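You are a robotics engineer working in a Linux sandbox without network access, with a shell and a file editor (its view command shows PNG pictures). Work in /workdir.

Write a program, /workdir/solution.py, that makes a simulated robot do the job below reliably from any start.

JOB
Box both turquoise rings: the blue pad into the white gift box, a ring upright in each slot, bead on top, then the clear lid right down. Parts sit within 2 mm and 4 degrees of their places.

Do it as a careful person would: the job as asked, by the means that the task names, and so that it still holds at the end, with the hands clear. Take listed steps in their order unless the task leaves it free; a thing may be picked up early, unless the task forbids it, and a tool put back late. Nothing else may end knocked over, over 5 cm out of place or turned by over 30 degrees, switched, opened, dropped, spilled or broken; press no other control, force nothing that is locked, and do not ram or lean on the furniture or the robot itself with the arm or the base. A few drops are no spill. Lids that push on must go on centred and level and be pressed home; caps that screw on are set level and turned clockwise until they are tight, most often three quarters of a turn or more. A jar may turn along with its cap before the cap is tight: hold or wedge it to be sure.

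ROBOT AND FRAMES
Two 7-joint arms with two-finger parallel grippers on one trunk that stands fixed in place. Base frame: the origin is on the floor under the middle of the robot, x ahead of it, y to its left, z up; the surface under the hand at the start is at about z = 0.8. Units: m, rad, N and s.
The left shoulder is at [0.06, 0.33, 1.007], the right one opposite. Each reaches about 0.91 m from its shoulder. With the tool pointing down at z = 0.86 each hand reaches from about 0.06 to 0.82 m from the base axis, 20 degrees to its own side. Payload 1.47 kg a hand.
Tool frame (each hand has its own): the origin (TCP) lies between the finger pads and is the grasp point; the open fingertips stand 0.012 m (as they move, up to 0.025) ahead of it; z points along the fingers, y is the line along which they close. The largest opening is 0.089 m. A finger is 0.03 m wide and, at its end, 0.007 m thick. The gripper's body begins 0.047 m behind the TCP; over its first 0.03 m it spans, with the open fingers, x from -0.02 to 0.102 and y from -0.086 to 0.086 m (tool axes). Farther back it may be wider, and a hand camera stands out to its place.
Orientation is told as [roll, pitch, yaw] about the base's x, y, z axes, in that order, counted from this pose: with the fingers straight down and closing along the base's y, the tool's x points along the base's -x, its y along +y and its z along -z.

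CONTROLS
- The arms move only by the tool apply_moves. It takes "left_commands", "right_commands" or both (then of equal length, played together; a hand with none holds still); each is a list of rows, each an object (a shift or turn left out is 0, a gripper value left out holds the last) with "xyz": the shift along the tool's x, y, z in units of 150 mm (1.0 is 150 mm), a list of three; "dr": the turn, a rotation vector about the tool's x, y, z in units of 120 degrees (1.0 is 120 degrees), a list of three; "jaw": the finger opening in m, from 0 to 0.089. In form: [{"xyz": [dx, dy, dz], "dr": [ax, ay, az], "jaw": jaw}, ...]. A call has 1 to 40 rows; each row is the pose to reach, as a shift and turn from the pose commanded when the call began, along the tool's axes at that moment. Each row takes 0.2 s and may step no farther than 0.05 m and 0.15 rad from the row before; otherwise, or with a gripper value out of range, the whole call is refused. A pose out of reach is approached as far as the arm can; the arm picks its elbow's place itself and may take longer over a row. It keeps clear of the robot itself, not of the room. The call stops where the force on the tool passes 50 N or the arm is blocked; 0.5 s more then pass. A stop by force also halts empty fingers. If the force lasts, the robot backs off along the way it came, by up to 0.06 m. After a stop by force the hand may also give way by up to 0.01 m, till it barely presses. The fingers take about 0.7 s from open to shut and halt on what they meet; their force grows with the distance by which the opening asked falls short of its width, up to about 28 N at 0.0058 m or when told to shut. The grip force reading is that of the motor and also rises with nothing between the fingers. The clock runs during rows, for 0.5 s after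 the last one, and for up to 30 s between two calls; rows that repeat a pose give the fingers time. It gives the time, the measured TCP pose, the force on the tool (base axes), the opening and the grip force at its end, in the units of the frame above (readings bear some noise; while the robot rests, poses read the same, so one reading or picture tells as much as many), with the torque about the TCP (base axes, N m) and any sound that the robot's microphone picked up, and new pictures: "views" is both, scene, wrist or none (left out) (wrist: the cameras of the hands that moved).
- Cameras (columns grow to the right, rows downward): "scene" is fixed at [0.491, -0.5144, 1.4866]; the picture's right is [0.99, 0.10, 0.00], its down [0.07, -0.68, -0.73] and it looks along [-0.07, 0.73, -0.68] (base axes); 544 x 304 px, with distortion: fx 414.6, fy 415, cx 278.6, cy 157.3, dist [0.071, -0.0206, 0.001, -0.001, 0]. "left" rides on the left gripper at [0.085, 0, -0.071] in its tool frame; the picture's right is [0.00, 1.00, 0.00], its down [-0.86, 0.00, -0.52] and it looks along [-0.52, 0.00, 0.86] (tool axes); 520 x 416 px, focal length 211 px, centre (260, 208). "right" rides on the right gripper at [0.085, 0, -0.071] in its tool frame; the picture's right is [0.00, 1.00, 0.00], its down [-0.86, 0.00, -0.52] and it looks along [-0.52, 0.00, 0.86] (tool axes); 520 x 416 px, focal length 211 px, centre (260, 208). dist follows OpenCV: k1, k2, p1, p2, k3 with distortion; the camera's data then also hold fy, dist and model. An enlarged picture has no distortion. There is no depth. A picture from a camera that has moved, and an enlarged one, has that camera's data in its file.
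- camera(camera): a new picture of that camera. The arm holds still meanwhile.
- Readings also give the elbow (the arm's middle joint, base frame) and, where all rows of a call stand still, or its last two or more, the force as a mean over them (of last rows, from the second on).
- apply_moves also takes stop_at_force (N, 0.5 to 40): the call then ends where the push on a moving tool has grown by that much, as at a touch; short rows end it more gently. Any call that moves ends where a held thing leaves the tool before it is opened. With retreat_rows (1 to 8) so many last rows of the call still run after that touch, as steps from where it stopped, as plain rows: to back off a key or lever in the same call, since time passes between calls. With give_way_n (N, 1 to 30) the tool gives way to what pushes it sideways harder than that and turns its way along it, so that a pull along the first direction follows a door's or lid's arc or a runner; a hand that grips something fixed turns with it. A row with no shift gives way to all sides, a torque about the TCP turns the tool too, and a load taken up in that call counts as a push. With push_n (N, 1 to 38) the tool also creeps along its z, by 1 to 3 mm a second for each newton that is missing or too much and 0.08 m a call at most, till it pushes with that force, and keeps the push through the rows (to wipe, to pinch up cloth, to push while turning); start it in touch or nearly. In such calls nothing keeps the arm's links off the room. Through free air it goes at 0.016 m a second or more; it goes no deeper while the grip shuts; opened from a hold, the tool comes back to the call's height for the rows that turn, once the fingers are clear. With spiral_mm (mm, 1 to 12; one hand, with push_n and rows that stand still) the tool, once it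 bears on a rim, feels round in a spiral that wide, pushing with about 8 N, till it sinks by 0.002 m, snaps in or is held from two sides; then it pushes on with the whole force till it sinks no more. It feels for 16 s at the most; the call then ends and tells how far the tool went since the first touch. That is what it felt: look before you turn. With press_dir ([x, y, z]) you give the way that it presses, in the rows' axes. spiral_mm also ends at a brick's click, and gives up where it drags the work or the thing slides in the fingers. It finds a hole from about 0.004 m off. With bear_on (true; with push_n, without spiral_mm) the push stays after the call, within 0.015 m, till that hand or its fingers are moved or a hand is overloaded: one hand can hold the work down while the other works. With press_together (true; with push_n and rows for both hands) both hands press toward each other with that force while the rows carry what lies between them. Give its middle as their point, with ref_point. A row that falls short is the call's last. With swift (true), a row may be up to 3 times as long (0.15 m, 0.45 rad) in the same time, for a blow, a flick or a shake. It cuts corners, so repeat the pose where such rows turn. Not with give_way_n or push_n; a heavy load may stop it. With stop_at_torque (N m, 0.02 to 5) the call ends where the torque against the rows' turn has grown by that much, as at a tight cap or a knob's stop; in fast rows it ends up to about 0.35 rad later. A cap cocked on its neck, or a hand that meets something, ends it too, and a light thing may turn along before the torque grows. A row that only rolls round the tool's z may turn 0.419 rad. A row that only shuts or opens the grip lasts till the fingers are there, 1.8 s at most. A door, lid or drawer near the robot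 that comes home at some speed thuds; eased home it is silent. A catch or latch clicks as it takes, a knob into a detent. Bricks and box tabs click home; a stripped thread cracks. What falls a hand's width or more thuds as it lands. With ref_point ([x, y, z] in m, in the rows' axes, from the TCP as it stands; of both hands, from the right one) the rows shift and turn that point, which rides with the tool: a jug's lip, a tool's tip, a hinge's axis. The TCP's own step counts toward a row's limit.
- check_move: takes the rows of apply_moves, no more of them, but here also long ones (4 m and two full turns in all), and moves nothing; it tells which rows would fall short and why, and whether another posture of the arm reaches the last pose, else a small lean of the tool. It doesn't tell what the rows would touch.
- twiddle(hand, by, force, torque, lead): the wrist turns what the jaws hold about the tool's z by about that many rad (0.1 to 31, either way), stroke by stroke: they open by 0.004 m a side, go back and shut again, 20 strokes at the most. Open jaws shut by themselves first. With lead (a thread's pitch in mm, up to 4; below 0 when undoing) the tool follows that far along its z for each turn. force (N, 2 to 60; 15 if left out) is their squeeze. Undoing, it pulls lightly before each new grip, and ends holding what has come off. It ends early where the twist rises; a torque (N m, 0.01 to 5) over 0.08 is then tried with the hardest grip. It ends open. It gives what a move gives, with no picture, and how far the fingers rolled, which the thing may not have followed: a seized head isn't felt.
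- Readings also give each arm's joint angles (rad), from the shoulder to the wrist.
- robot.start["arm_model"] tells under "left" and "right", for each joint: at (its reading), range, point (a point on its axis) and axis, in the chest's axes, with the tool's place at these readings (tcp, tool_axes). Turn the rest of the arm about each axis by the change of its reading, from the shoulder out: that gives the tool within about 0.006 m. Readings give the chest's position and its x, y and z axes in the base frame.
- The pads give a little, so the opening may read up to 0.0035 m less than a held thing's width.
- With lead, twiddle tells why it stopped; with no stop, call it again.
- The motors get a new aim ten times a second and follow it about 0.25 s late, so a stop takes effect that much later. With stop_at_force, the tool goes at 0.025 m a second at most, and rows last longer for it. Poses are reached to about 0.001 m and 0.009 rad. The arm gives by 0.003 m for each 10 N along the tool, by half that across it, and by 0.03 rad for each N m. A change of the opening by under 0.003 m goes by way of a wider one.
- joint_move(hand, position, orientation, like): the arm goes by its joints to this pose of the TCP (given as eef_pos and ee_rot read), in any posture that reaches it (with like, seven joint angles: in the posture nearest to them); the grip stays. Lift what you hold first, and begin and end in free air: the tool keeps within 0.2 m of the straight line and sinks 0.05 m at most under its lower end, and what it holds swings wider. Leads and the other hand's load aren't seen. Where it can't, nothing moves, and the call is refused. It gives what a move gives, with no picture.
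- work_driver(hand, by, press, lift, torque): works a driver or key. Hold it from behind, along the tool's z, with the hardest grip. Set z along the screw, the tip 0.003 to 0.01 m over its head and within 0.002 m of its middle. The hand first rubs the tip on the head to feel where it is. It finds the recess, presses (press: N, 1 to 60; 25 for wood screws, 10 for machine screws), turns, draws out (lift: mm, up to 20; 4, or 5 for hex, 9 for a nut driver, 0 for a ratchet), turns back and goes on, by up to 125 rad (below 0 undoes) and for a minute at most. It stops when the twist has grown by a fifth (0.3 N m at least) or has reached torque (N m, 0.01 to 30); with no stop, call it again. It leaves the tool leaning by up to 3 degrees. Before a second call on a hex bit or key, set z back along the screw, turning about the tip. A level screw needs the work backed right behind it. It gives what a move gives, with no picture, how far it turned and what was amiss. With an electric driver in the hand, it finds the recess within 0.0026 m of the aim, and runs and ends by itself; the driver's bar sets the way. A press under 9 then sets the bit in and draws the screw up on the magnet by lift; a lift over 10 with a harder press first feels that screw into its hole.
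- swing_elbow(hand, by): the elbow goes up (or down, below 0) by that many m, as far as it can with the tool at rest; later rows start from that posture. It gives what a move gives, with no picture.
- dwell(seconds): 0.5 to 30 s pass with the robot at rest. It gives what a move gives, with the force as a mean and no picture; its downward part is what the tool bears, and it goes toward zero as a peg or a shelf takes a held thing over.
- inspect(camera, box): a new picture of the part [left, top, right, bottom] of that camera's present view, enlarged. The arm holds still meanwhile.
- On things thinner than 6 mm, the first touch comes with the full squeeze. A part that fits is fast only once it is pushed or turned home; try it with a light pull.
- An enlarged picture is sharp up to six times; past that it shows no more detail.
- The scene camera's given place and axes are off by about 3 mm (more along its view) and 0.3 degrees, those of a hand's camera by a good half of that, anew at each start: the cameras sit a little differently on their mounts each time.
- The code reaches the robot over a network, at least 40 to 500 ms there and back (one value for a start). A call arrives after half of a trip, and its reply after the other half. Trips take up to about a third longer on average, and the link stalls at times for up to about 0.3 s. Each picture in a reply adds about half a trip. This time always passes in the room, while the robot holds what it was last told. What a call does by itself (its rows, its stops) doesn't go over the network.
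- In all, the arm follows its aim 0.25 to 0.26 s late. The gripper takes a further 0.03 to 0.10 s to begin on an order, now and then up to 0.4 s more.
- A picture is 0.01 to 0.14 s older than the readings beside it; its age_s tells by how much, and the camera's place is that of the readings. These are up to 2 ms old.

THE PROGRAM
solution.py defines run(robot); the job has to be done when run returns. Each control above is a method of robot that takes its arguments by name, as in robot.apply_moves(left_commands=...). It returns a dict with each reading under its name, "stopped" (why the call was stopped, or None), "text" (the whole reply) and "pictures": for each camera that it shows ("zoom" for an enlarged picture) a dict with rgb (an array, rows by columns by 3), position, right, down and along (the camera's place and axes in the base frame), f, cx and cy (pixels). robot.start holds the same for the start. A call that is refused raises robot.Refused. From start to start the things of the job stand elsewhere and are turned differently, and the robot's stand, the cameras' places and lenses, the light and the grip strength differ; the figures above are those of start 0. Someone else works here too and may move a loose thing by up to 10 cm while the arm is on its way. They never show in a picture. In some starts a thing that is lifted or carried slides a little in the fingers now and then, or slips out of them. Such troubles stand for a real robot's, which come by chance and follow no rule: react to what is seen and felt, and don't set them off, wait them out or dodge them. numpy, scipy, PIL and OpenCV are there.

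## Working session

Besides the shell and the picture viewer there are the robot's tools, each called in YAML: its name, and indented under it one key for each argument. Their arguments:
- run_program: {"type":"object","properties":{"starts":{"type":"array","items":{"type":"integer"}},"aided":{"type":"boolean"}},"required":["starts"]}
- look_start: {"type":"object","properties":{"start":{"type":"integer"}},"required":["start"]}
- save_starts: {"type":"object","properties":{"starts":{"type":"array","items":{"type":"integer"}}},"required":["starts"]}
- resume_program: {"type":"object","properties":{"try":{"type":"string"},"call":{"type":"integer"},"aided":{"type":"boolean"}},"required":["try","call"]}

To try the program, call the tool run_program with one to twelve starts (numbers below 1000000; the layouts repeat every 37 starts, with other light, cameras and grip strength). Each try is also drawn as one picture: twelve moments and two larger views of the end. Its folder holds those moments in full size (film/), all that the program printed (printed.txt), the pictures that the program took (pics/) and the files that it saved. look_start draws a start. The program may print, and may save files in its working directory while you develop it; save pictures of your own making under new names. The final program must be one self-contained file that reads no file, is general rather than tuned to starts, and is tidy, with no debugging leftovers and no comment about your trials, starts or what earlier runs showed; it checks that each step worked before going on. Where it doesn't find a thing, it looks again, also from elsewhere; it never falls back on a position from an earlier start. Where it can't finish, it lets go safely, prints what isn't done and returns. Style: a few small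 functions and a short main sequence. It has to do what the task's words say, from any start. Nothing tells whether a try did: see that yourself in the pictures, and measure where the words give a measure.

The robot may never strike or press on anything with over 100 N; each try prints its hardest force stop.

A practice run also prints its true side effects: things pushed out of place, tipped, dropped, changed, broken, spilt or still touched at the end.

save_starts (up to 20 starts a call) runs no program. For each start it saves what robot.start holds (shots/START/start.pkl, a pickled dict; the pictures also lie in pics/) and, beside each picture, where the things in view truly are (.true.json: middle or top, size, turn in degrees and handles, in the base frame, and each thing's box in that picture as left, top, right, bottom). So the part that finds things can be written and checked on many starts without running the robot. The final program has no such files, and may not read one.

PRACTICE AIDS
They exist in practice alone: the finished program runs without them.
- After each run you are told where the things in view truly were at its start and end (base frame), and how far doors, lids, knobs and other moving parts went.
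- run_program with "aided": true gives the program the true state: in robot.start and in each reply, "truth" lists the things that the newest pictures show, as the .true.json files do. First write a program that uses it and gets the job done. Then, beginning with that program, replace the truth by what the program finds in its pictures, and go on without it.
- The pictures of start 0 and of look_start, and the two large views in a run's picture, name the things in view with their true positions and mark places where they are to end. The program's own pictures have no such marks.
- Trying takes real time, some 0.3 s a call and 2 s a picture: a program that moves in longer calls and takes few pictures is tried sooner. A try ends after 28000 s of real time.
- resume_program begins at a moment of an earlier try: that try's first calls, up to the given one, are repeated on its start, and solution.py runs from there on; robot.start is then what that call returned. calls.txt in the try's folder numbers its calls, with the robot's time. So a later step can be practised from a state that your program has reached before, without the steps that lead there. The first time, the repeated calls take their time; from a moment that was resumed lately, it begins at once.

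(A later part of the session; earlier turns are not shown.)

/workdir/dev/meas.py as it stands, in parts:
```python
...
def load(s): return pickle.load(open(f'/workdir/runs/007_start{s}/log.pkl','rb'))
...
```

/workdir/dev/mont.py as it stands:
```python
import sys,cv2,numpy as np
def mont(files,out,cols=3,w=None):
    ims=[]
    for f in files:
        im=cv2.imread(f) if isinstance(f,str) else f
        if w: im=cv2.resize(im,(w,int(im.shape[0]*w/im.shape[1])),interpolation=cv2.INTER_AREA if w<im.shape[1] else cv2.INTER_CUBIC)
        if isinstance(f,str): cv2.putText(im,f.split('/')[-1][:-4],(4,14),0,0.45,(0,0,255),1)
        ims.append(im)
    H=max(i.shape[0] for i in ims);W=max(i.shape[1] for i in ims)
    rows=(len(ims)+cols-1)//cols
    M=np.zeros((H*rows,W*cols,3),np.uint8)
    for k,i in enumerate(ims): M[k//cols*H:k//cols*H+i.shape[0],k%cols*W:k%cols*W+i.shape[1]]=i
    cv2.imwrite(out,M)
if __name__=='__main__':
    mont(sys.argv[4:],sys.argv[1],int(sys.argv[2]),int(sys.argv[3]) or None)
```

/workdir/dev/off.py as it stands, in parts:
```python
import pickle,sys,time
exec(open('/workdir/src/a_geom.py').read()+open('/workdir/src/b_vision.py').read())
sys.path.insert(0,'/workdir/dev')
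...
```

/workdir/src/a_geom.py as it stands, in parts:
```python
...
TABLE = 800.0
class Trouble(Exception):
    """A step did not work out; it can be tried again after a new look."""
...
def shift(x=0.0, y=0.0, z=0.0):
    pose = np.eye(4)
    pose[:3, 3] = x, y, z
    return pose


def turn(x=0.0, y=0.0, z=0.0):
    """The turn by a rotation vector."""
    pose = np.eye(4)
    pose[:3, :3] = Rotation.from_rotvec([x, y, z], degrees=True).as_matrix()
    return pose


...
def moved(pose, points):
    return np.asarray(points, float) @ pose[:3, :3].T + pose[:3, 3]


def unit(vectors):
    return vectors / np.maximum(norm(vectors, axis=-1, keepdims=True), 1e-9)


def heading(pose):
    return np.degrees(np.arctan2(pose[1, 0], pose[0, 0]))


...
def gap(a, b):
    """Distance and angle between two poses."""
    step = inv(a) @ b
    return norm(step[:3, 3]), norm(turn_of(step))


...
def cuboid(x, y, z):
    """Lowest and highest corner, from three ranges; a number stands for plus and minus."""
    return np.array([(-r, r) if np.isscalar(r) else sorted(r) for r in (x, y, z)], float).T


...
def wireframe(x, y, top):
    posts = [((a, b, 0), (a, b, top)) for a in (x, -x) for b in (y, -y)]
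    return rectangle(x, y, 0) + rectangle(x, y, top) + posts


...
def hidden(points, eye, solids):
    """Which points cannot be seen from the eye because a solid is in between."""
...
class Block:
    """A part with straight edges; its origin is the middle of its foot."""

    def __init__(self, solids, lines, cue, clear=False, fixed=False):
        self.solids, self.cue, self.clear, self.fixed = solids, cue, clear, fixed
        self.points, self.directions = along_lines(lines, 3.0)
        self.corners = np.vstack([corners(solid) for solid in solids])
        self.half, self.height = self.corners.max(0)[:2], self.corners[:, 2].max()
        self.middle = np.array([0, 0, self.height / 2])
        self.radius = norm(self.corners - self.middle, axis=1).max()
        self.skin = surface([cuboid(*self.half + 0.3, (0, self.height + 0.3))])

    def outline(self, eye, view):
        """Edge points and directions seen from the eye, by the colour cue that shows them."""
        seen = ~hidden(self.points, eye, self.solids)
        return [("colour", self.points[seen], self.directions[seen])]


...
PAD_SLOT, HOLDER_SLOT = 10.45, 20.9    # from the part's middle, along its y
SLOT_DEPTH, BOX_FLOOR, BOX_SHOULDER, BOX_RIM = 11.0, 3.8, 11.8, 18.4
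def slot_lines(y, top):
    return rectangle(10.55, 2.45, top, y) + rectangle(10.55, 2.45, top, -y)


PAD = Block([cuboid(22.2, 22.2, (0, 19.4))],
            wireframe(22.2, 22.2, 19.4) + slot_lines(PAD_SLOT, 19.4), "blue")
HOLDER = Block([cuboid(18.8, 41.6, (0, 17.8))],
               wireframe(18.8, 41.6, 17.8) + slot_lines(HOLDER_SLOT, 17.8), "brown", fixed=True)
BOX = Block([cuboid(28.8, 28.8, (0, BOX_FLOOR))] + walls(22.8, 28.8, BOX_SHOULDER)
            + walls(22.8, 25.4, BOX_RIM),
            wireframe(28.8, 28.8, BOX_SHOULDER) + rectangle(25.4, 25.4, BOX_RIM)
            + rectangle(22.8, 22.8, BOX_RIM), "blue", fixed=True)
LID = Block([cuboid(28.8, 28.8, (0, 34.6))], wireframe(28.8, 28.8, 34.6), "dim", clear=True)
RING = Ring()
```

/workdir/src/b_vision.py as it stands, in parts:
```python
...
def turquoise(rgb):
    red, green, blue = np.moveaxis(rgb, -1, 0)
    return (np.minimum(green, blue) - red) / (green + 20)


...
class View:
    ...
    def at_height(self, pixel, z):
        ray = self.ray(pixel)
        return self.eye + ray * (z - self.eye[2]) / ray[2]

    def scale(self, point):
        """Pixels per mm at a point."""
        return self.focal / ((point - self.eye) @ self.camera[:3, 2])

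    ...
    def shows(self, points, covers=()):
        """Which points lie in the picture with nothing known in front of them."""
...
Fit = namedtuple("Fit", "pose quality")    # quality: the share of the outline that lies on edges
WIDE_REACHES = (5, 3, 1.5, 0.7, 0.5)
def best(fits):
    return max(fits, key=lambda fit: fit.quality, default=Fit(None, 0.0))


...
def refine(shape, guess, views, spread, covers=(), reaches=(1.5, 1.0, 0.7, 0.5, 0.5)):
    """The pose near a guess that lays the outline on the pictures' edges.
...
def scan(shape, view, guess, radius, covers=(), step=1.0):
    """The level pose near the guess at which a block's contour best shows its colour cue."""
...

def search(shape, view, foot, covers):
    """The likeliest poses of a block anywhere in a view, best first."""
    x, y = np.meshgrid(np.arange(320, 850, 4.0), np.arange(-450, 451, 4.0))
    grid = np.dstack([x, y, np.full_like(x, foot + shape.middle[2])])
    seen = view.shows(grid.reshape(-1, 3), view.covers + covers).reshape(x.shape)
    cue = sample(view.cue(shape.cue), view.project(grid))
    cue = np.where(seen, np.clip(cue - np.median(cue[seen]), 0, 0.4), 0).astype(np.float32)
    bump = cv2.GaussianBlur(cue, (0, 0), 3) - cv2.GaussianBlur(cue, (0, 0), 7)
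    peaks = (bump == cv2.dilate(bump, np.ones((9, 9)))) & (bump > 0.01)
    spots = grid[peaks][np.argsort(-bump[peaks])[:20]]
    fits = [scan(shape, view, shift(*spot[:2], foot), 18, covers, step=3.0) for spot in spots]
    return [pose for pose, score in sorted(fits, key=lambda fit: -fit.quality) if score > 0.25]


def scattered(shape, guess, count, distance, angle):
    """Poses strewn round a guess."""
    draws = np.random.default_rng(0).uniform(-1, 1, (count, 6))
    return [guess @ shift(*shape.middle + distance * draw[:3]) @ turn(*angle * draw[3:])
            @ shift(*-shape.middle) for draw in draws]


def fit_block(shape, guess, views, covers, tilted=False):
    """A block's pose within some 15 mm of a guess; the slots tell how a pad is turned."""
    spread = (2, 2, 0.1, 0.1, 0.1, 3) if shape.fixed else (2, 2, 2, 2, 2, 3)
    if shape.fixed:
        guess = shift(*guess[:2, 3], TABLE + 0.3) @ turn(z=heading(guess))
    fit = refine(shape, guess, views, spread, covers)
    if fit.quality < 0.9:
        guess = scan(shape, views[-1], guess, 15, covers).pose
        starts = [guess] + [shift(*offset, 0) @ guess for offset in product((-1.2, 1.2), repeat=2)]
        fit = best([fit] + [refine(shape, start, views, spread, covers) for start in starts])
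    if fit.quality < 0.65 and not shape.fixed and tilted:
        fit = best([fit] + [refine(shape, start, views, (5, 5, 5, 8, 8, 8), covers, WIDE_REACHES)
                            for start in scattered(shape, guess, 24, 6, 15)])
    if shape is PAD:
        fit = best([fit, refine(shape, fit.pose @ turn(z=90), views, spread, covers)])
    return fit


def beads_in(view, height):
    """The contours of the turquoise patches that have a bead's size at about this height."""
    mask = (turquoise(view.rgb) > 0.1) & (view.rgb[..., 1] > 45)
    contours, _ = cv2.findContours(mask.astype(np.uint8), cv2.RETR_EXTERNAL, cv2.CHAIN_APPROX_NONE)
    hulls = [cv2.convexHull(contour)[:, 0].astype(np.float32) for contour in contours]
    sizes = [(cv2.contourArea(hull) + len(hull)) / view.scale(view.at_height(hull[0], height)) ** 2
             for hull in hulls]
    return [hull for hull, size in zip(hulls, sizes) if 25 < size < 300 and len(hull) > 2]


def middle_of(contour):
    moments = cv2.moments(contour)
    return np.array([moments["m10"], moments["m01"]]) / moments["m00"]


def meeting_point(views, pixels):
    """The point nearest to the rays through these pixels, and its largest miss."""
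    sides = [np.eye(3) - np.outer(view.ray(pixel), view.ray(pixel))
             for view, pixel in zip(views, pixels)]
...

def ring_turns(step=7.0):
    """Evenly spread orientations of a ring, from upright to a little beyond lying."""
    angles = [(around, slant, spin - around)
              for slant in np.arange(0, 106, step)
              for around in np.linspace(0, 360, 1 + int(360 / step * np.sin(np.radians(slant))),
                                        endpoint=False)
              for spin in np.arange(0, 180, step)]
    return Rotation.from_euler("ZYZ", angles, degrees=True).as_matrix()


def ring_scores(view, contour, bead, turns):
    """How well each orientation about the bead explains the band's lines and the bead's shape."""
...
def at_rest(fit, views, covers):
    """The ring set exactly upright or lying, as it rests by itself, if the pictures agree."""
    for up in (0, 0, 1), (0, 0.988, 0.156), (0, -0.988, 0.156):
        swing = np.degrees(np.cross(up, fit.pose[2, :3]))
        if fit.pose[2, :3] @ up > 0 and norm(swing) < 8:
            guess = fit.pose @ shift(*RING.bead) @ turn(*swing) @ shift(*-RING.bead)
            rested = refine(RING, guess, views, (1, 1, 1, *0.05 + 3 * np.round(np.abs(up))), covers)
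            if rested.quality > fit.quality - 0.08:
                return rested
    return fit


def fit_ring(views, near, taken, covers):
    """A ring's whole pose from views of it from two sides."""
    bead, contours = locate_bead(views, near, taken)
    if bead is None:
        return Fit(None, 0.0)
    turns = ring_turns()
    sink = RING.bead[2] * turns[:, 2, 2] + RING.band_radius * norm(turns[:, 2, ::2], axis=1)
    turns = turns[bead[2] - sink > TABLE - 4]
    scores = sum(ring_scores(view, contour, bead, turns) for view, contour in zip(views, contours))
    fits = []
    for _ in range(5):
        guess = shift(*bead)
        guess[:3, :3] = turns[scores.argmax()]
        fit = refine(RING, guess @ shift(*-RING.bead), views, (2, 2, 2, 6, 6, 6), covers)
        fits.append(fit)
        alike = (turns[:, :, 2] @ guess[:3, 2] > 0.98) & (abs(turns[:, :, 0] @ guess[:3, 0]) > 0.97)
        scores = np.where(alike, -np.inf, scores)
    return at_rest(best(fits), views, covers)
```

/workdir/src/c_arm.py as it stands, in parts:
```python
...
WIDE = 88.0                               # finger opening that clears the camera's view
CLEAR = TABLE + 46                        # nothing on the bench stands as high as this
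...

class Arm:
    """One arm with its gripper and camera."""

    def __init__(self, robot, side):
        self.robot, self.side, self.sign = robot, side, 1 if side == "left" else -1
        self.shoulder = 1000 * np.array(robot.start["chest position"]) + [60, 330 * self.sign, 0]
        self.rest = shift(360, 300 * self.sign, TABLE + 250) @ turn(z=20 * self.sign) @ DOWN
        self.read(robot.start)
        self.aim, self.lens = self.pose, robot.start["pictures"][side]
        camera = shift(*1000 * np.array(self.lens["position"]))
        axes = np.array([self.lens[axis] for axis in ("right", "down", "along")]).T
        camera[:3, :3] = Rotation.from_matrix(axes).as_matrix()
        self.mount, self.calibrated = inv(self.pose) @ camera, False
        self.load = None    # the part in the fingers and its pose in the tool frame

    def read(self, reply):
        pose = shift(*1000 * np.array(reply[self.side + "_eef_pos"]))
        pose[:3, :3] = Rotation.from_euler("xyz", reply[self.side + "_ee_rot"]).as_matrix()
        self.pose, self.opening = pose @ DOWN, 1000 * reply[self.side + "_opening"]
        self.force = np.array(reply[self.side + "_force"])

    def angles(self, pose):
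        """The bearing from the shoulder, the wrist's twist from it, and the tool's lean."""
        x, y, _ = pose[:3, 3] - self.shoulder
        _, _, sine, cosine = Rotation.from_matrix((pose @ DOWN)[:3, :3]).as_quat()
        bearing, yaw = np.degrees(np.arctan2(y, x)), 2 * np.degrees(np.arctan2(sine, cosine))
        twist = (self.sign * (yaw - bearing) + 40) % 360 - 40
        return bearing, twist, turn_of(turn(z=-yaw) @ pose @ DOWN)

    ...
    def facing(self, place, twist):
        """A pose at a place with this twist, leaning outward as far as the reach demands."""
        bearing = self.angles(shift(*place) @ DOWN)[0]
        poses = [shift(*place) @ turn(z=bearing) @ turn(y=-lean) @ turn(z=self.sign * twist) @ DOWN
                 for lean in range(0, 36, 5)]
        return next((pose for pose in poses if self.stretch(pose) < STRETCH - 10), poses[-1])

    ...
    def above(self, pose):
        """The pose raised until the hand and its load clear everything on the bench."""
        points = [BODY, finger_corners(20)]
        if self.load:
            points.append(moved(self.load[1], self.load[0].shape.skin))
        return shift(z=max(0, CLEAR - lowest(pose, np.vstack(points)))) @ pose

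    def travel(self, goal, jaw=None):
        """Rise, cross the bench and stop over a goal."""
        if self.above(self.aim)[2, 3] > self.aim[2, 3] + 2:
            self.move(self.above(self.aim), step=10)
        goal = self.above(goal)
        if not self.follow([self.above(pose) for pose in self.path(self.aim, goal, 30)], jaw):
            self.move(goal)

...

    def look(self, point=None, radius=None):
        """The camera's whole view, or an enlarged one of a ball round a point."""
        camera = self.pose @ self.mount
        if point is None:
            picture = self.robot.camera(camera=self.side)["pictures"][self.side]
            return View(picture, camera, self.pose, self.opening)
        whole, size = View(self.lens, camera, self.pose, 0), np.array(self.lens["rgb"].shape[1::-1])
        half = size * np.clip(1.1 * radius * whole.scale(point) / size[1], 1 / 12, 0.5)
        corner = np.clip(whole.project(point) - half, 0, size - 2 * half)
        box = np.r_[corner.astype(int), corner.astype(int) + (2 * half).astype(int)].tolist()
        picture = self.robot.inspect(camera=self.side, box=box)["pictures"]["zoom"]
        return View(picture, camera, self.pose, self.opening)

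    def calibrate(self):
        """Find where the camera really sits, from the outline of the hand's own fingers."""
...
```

View /workdir/view/a.png

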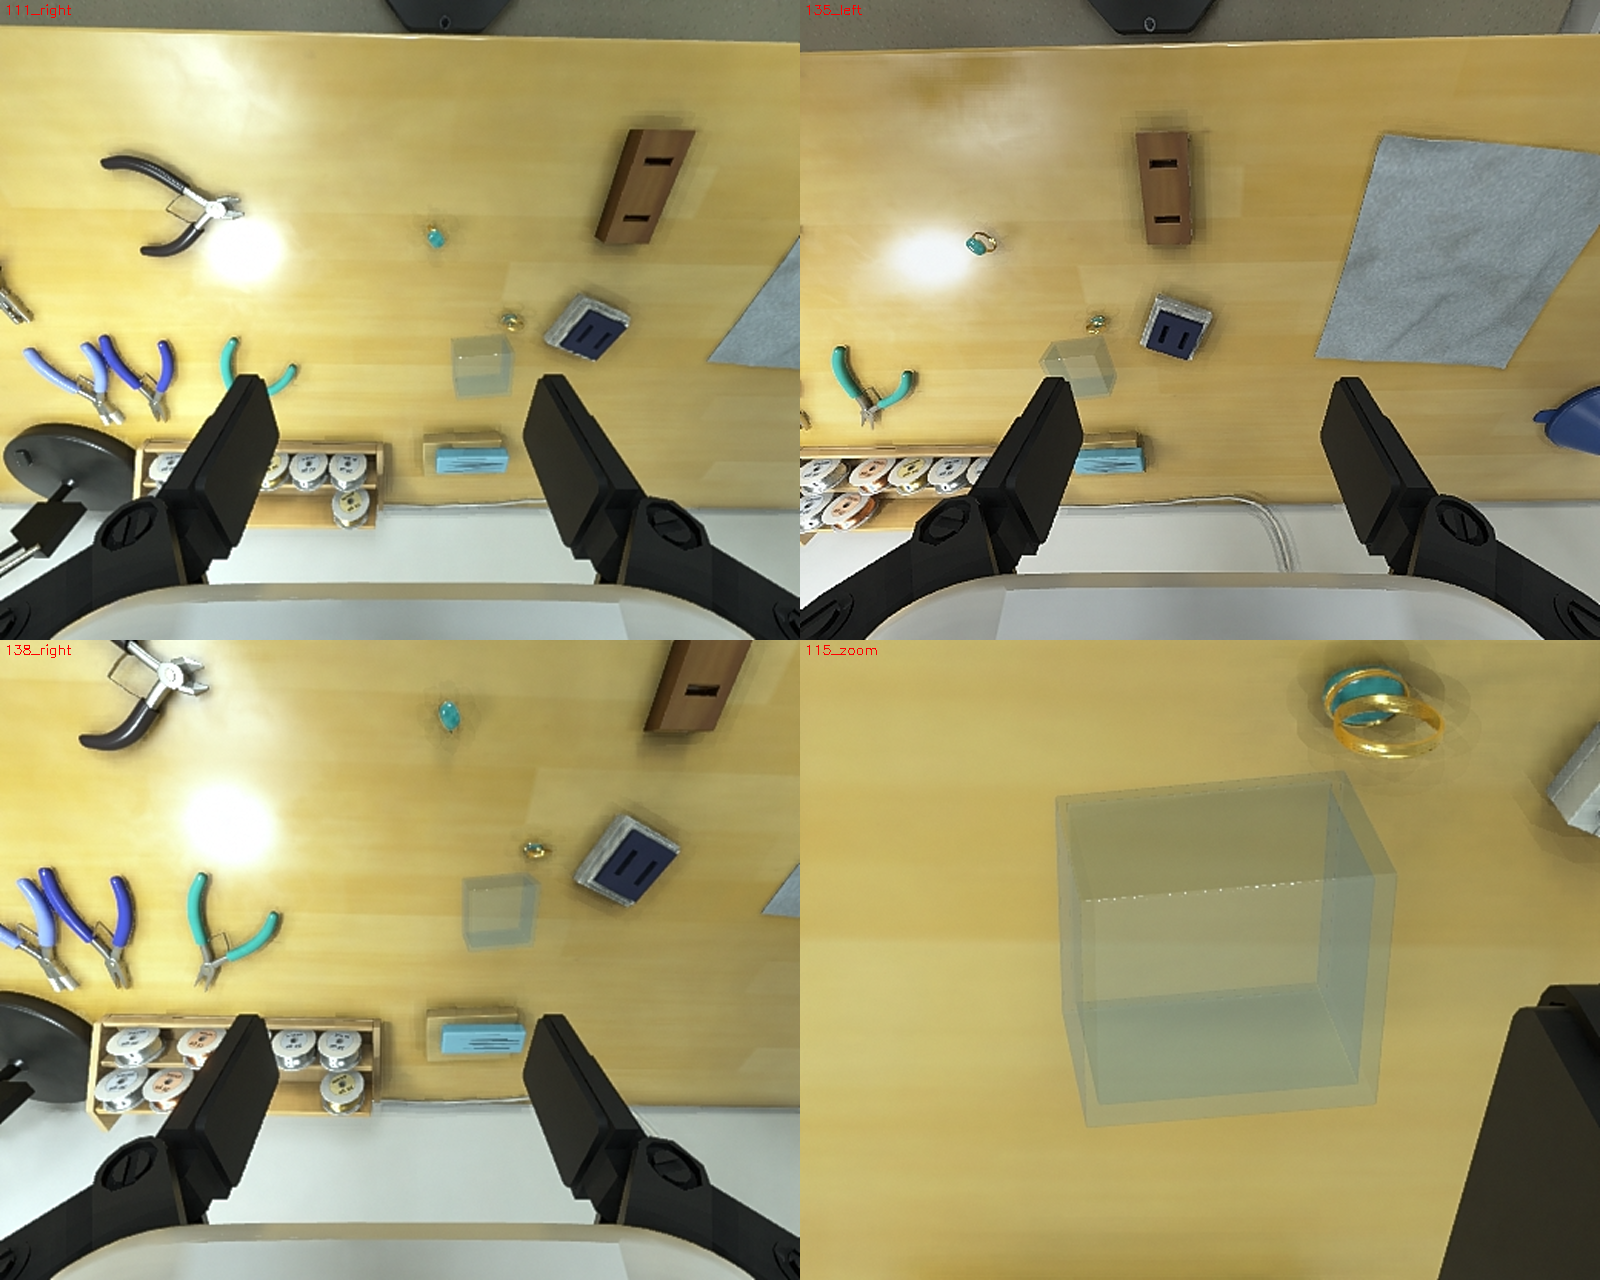

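```bash
cd /workdir && cp -r src /tmp/src_v1 && python3 - <<'E'
import re
def sub(f,a,b):
    s=open(f).read(); assert s.count(a)==1,(f,a,s.count(a)); open(f,'w').write(s.replace(a,b))
A,B,C,D,E,F=[f'src/{n}.py' for n in('a_geom','b_vision','c_arm','d_bench','e_plan','f_steps')]
# geometry
sub(A,'''    """A part with straight edges; its origin is the middle of its foot."""

    def __init__(self, solids, lines, cue, clear=False, fixed=False):
        self.solids, self.cue, self.clear, self.fixed = solids, cue, clear, fixed
''','''    """A part with straight edges; its origin is the middle of its foot.

    It looks the same after a turn by `period`. A part that is carried may also stand `raised`
    above the table, in the box.
    """

    def __init__(self, solids, lines, cue, period, raised=None, clear=False):
        self.solids, self.cue, self.period = solids, cue, period
        self.raised, self.clear = raised, clear
''')
sub(A,'''    def outline(self, eye, view):
        """Edge points and directions seen''','''    def turned_like(self, pose, other):
        """Of the poses that look like this one, the one turned least from another."""
        return pose @ turn(z=self.period * round((heading(other) - heading(pose)) / self.period))

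    def outline(self, eye, view):
        """Edge points and directions seen''')
sub(A,'slot_lines(PAD_SLOT, 19.4), "blue")','slot_lines(PAD_SLOT, 19.4), "blue", 180, BOX_FLOOR)')
sub(A,'"brown", fixed=True)','"brown", 180)')
sub(A,'"blue", fixed=True)','"blue", 90)')
sub(A,'''LID = Block([cuboid(28.8, 28.8, (0, 34.6))], wireframe(28.8, 28.8, 34.6), "dim", clear=True)''',
'''LID = Block([cuboid(28.8, 28.8, (0, 34.6))],
            wireframe(28.8, 28.8, 34.6), "dim", 90, BOX_SHOULDER, clear=True)''')
# vision
s=open(B).read()
i,j=s.index('def fit_block'),s.index('def middle_of')
s=s[:i]+'''def fit_block(shape, guess, views, covers, tilted=False):
    """A block's pose within some 15 mm of a guess; the slots tell how a pad is turned."""
    spread, feet = (2, 2, 2, 2, 2, 3), [TABLE + 0.3, TABLE + 0.3 + (shape.raised or 0)]
    if not shape.raised:
        spread, feet = (2, 2, 0.1, 0.1, 0.1, 3), feet[:1]
        guess = shift(*guess[:2, 3], feet[0]) @ turn(z=heading(guess))
    fit = refine(shape, guess, views, spread, covers)
    for foot in feet:
        if fit.quality < 0.9:
            level = scan(shape, views[-1], shift(z=foot - guess[2, 3]) @ guess, 15, covers).pose
            starts = [level] + [shift(*step, 0) @ level for step in product((-1.2, 1.2), repeat=2)]
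            if shape is PAD:
                starts.append(level @ turn(z=90))
            fit = best([fit] + [refine(shape, start, views, spread, covers) for start in starts])
    if fit.quality < 0.65 and shape.raised and tilted:
        fit = best([fit] + [refine(shape, start, views, (5, 5, 5, 8, 8, 8), covers, WIDE_REACHES)
                            for start in scattered(shape, guess, 24, 6, 15)])
    if shape is PAD:
        fit = best([fit, refine(shape, fit.pose @ turn(z=90), views, spread, covers)])
    return Fit(shape.turned_like(fit.pose, guess), fit.quality)


def beads_in(view, height):
    """The contours of the turquoise patches that have a bead's size at about this height."""
    _, green, blue = np.moveaxis(view.rgb, -1, 0)
    mask = ((turquoise(view.rgb) > 0.1) & (green > 45) & (green > 0.75 * blue)).astype(np.uint8)
    wire = 1 + 2 * int(1.75 * view.focal / (view.eye[2] - height))    # a band may cross the bead
    mask = cv2.morphologyEx(mask, cv2.MORPH_CLOSE, np.ones((wire, wire)))
    contours, _ = cv2.findContours(mask, cv2.RETR_EXTERNAL, cv2.CHAIN_APPROX_NONE)
    hulls = [cv2.convexHull(contour)[:, 0].astype(np.float32) for contour in contours]
    sizes = [(cv2.contourArea(hull) + len(hull)) / view.scale(view.at_height(hull[0], height)) ** 2
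             for hull in hulls]
    return [hull for hull, size in zip(hulls, sizes) if 25 < size < 300 and len(hull) > 2]


'''+s[j:]
open(B,'w').write(s)
sub(B,'''def ring_turns(step=7.0):
    """Evenly spread orientations of a ring, from upright to a little beyond lying."""''','''def ring_turns(slants, step=7.0):
    """Evenly spread orientations of a ring within a range of slants from upright."""''')
sub(B,'np.arange(0, 106, step)','np.arange(*slants, step)')
sub(B,'''    """The ring set exactly upright or lying, as it rests by itself, if the pictures agree."""
    for up in (0, 0, 1), (0, 0.988, 0.156), (0, -0.988, 0.156):''','''    """The ring set exactly as it rests by itself on a level face, if the pictures agree."""
    for up in (0, 0, 1), (0, 0.988, 0.156), (0, -0.988, 0.156), (0, 0, -1):''')
s=open(B).read()
i=s.index('    turns = ring_turns()')
s=s[:i]+'''    fits = []
    for slants, count in ((0, 106), 5), ((131, 181), 2):
        turns = ring_turns(slants)
        sink = RING.bead[2] * turns[:, 2, 2] + RING.band_radius * norm(turns[:, 2, ::2], axis=1)
        turns = turns[bead[2] - sink > TABLE - 4]
        scores = sum(ring_scores(view, contour, bead, turns) for view, contour in zip(views, contours))
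        for _ in range(count):
            guess = shift(*bead)
            guess[:3, :3] = turns[scores.argmax()]
            fits.append(refine(RING, guess @ shift(*-RING.bead), views, (2, 2, 2, 6, 6, 6), covers))
            alike = (turns[:, :, 2] @ guess[:3, 2] > 0.98) & (abs(turns[:, :, 0] @ guess[:3, 0]) > 0.97)
            scores = np.where(alike, -np.inf, scores)
    return at_rest(best(fits), views, covers)
'''
open(B,'w').write(s)
# arm
sub(C,'''        self.load = None    # the part in the fingers and its pose in the tool frame
''','''        self.load = None
''')
sub(C,'''class Arm:
''','''# A part in the fingers: its pose in the tool frame, its width, and the pose it was taken from.
Load = namedtuple("Load", "part held width origin")


class Arm:
''')
sub(C,'moved(self.load[1], self.load[0].shape.skin)','moved(self.load.held, self.load.part.shape.skin)')
sub(C,'''        self.aim, self.lens = self.pose, robot.start["pictures"][side]''','''        self.aim, self.lens = self.pose, robot.start["pictures"][side]''')
sub(C,'''    def look(self''','''    def holds(self, width):
        return -3.8 < self.opening - width < 2

    def look(self''')
E
cat > src/d_bench.py <<'E'


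# ---------------------------------------------------------------- where things are

VANTAGES = [(510, 110, 25), (620, 110, 20), (560, 20, 120), (620, 100, 200)]    # x, |y|, twist
GOOD = 0.6    # the least quality of a fit that is believed


class Part:
    """pose is None while the part is lost; sure tells that it was measured and not disturbed."""

    def __init__(self, name, shape):
        self.name, self.shape, self.pose, self.sure = name, shape, None, False

    @property
    def middle(self):
        return moved(self.pose, self.shape.middle)

    def near(self, other, distance):
        known = self.pose is not None and other.pose is not None
        return known and norm((self.middle - other.middle)[:2]) < distance


class Bench:
    """The two arms and what is known of the parts."""

    def __init__(self, robot):
        self.arms = [Arm(robot, side) for side in ("right", "left")]
        self.pad, self.holder = Part("pad", PAD), Part("ring holder", HOLDER)
        self.box, self.lid = Part("box", BOX), Part("lid", LID)
        self.rings = [Part("first ring", RING), Part("second ring", RING)]
        self.parts = [self.pad, self.holder, self.box, self.lid] + self.rings

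    def others(self, part):
        return [other for other in self.parts if other is not part and other.pose is not None]

    def covers(self, part):
        return [(other.pose, other.shape.solids) for other in self.others(part)
                if not other.shape.clear]

    def beads(self, but=None):
        return [moved(ring.pose, RING.bead) for ring in self.others(but) if ring.shape is RING]

    def use(self, arm):
        """Make room for an arm and see that its camera is calibrated."""
        other = self.arms[arm is self.arms[0]]
        if gap(other.pose, other.rest)[0] > 10:
            other.travel(other.rest, WIDE)
        for x, y, twist in VANTAGES:
            if not arm.calibrated:
                arm.travel(arm.facing((x, arm.sign * y, TABLE + 220), twist))
                arm.calibrate()
        return arm

    def close_views(self, part, radius):
        """Views of a part from one side after another, the least hidden first."""
        point = part.middle
        arm = self.use(min(self.arms, key=lambda arm: norm(point - arm.shoulder)
                           + 0.3 * min(norm(point - arm.pose[:3, 3]), 200)))
        solids = [(other.pose, other.shape.solids) for other in self.others(part)]
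        skin = moved(part.pose, part.shape.skin)

        def drawback(pose):
            eye = (pose @ arm.mount)[:3, 3]
            unseen = np.any([hidden(moved(inv(at), skin), moved(inv(at), eye), solid)
                             for at, solid in solids] + [skin[:, 2] < 0], axis=0).mean()
            near = sum(gap(pose, done)[1] < 60 for done in used)
            return unseen + near + abs(arm.angles(pose)[1] - arm.angles(arm.pose)[1]) / 1000

        height = max(CLEAR, point[2] + 25) + 30
        poses, used = [arm.facing((*point[:2], height), twist) for twist in range(20, 291, 45)], []
        while len(used) < 5:
            used.append(poses.pop(int(np.argmin([drawback(pose) for pose in poses]))))
            arm.travel(used[-1], WIDE)
            yield arm.look(point, radius)

    def examine(self, part):
        """Measure a part, and the one that it may sit in, from close by."""
        host = self.pad if part.shape is RING else self.box
        hosted = part is not host and part.near(host, 25)
        views, fit = [], Fit(None, 0.0)
        for view in self.close_views(part, max(part.shape.radius + 8, 38 if hosted else 28)):
            views.append(view)
            if len(views) < 2:
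                continue
            if hosted and len(views) == 2:
                self.refit(host, views)
            covers = self.covers(part)
            if part.shape is RING:
                fit = best([fit] + [fit_ring([other, view], part.middle, self.beads(part), covers)
                                    for other in views[:-1]])
            else:
                fit = best([fit, fit_block(part.shape, part.pose, views[-2:], covers, True)])
            if fit.quality > 0.75 or len(views) > 2 and not 0.35 < fit.quality < GOOD:
                break
        part.sure = fit.quality > GOOD
        part.pose = fit.pose if part.sure else None

    def refit(self, part, views):
        """Correct a block's pose by these views; tells if it was still about there."""
        fit = fit_block(part.shape, part.pose, views, self.covers(part))
        if fit.quality > GOOD:
            part.pose = fit.pose
        return fit.quality > GOOD

    def seek_block(self, part, arm, view):
        """Look for a block in a wide view and check the likely places in enlarged ones."""
        covers, shape = self.covers(part), part.shape
        guesses = [guess for guess in search(shape, view, covers) if shape is not LID
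                   or all(norm(guess[:2, 3] - other.middle[:2]) > 25 for other in self.others(part)
                          if other.shape in (PAD, HOLDER))]
        for guess in guesses[:3]:
            zoom = arm.look(moved(guess, shape.middle), shape.radius + 15)
            fit = fit_block(shape, guess, [zoom], covers)
            if fit.quality > GOOD + 0.1:
                return fit.pose
        return None

    def seek_rings(self, arm, view):
        """Look for beads in a wide view, and in enlarged parts of it if too few show there."""
        centre = np.mean([part.middle for part in self.others(None)] or [(560, 0, TABLE)], axis=0)
        tiles = [np.array([x, y, TABLE]) for x in (440, 580, 720) for y in (-240, -80, 80, 240)]
        missing, spots = [ring for ring in self.rings if ring.pose is None], []
        for tile in [None] + sorted(tiles, key=lambda tile: norm(tile - centre)):
            if len(spots) < len(missing) and (tile is None or view.shows(tile[None])[0]):
                spots += self.new_beads(view if tile is None else arm.look(tile, 85), spots, centre)
        for spot in sorted(spots, key=lambda spot: norm(spot - centre)):
            for ring in [ring for ring in missing if ring.pose is None][:1]:
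                ring.pose = shift(*spot - RING.bead)
                self.examine(ring)

    def new_beads(self, view, spots, centre):
        """Where a view shows bead-like patches near the other parts, apart from the known ones."""
        found = [view.at_height(middle_of(hull), TABLE + 20) for hull in beads_in(view, TABLE + 20)]
        return [spot for spot in found if norm(spot - centre) < 330 and 320 < spot[0] < 830
                and all(norm(np.cross(bead - view.eye, unit(spot - view.eye))) > 9
                        for bead in self.beads() + spots)]

    def survey(self):
        """Search for every lost part, from one vantage after another."""
        for (x, y, twist), arm in product(VANTAGES, self.arms):
            if all(part.pose is not None for part in self.parts):
                return
            self.use(arm).travel(arm.facing((x, arm.sign * y, TABLE + 220), twist), WIDE)
            view = arm.look()
            for part in self.parts:
                if part.pose is None and part.shape is not RING:
                    part.pose = self.seek_block(part, arm, view)
            self.seek_rings(arm, view)

    def find(self, part):
        """Make sure of a part's pose: look closely where it was seen, else search for it."""
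        for _ in range(3):
            if part.pose is None:
                self.survey()
            if part.pose is None:
                break
            if not part.sure:
                self.examine(part)
            if part.sure:
                return
        raise Trouble(f"the {part.name} cannot be found")
E
python3 - <<'E'
def sub(f,a,b):
    s=open(f).read(); assert s.count(a)==1,(f,a,s.count(a)); open(f,'w').write(s.replace(a,b))
B='/workdir/src/b_vision.py'
sub(B,'def search(shape, view, foot, covers)','def search(shape, view, covers)')
sub(B,'foot + shape.middle[2]','TABLE + shape.middle[2]')
sub(B,'shift(*spot[:2], foot)','shift(*spot[:2], TABLE)')
E
cat dev/off.py; cat dev/t3.py | head -30
```

```text
import pickle,sys,time
exec(open('/workdir/src/a_geom.py').read()+open('/workdir/src/b_vision.py').read())
sys.path.insert(0,'/workdir/dev')
from mont import mont
np.set_printoptions(precision=2,suppress=True,linewidth=170)
def P4(p,R):
    T=np.eye(4);T[:3,:3]=R;T[:3,3]=np.array(p)*1000;return T
NOM=P4([0.085,0,-0.0706],Rotation.from_matrix(np.array([[0,1,0],[-0.856,0,-0.517],[-0.517,0,0.856]]).T).as_matrix())
def desc(T): return f'{T[:3,3]} yaw {heading(T):.1f} tilt {tilt(T):.1f}'
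def overlay(view,shape,pose,covers=(),im=None,col=(0,0,255)):
    if im is None: im=np.ascontiguousarray(np.clip(view.rgb,0,255).astype(np.uint8)[:,:,::-1])
    for cue,loc,d in shape.outline(moved(inv(pose),view.eye),view):
        if not len(loc): continue
        P=moved(pose,loc); P=P[view.shows(P,view.covers+list(covers))]
        for p in view.project(P): cv2.circle(im,tuple(np.round(p*16).astype(int)),16,col,-1,cv2.LINE_AA,4)
    return im
exec(open('/workdir/dev/off.py').read())
for s in (9,5,24,4):
    log=pickle.load(open(f'runs/007_start{s}/log.pkl','rb')); mount={}
    for side in ('left','right'):
        es=[e for e in log if e['tag']=='fingers' and e['side']==side]; vs=[]
        for e in (es[1],es[4]):
            v=View(e['pic'],NOM,np.eye(4),e['opening']*1000); v.covers=[]; vs.append(v)
        T,q=refine(Fingers(),np.eye(4),vs,(4,4,4,0.15,0.15,0.15),reaches=(7,5,3,1.5,0.7,0.5))
        mount[side]=inv(T)@NOM
    def mk(e): T=P4(e['pos'],e['R']); return View(e['pic'],T@mount[e['side']],T,e['opening']*1000)
    H=[e for e in log if e['tag']=='ring holder'][0]['truth']; H=shift(*np.array(H['centre'][:2])*1000,800)@turn(z=H['yaw'])
    es=[e for e in log if e['tag']=='turquoise ring']
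    for i in range(0,len(es),4):
        for pair in((0,1),(1,2),(0,2),(1,3),(2,3)):
            vs=[mk(es[i+k]) for k in pair]; t=es[i]['truth'];t0=time.time()
            p,q=fit_ring(vs,np.array(t['centre'])*1000,[],[(H,HOLDER.solids)])
            print(s,'ring',t['yaw'],t['tilt'],pair,p is not None and desc(p),p is not None and moved(p,RING.bead),round(q,2),round(time.time()-t0,2))
```

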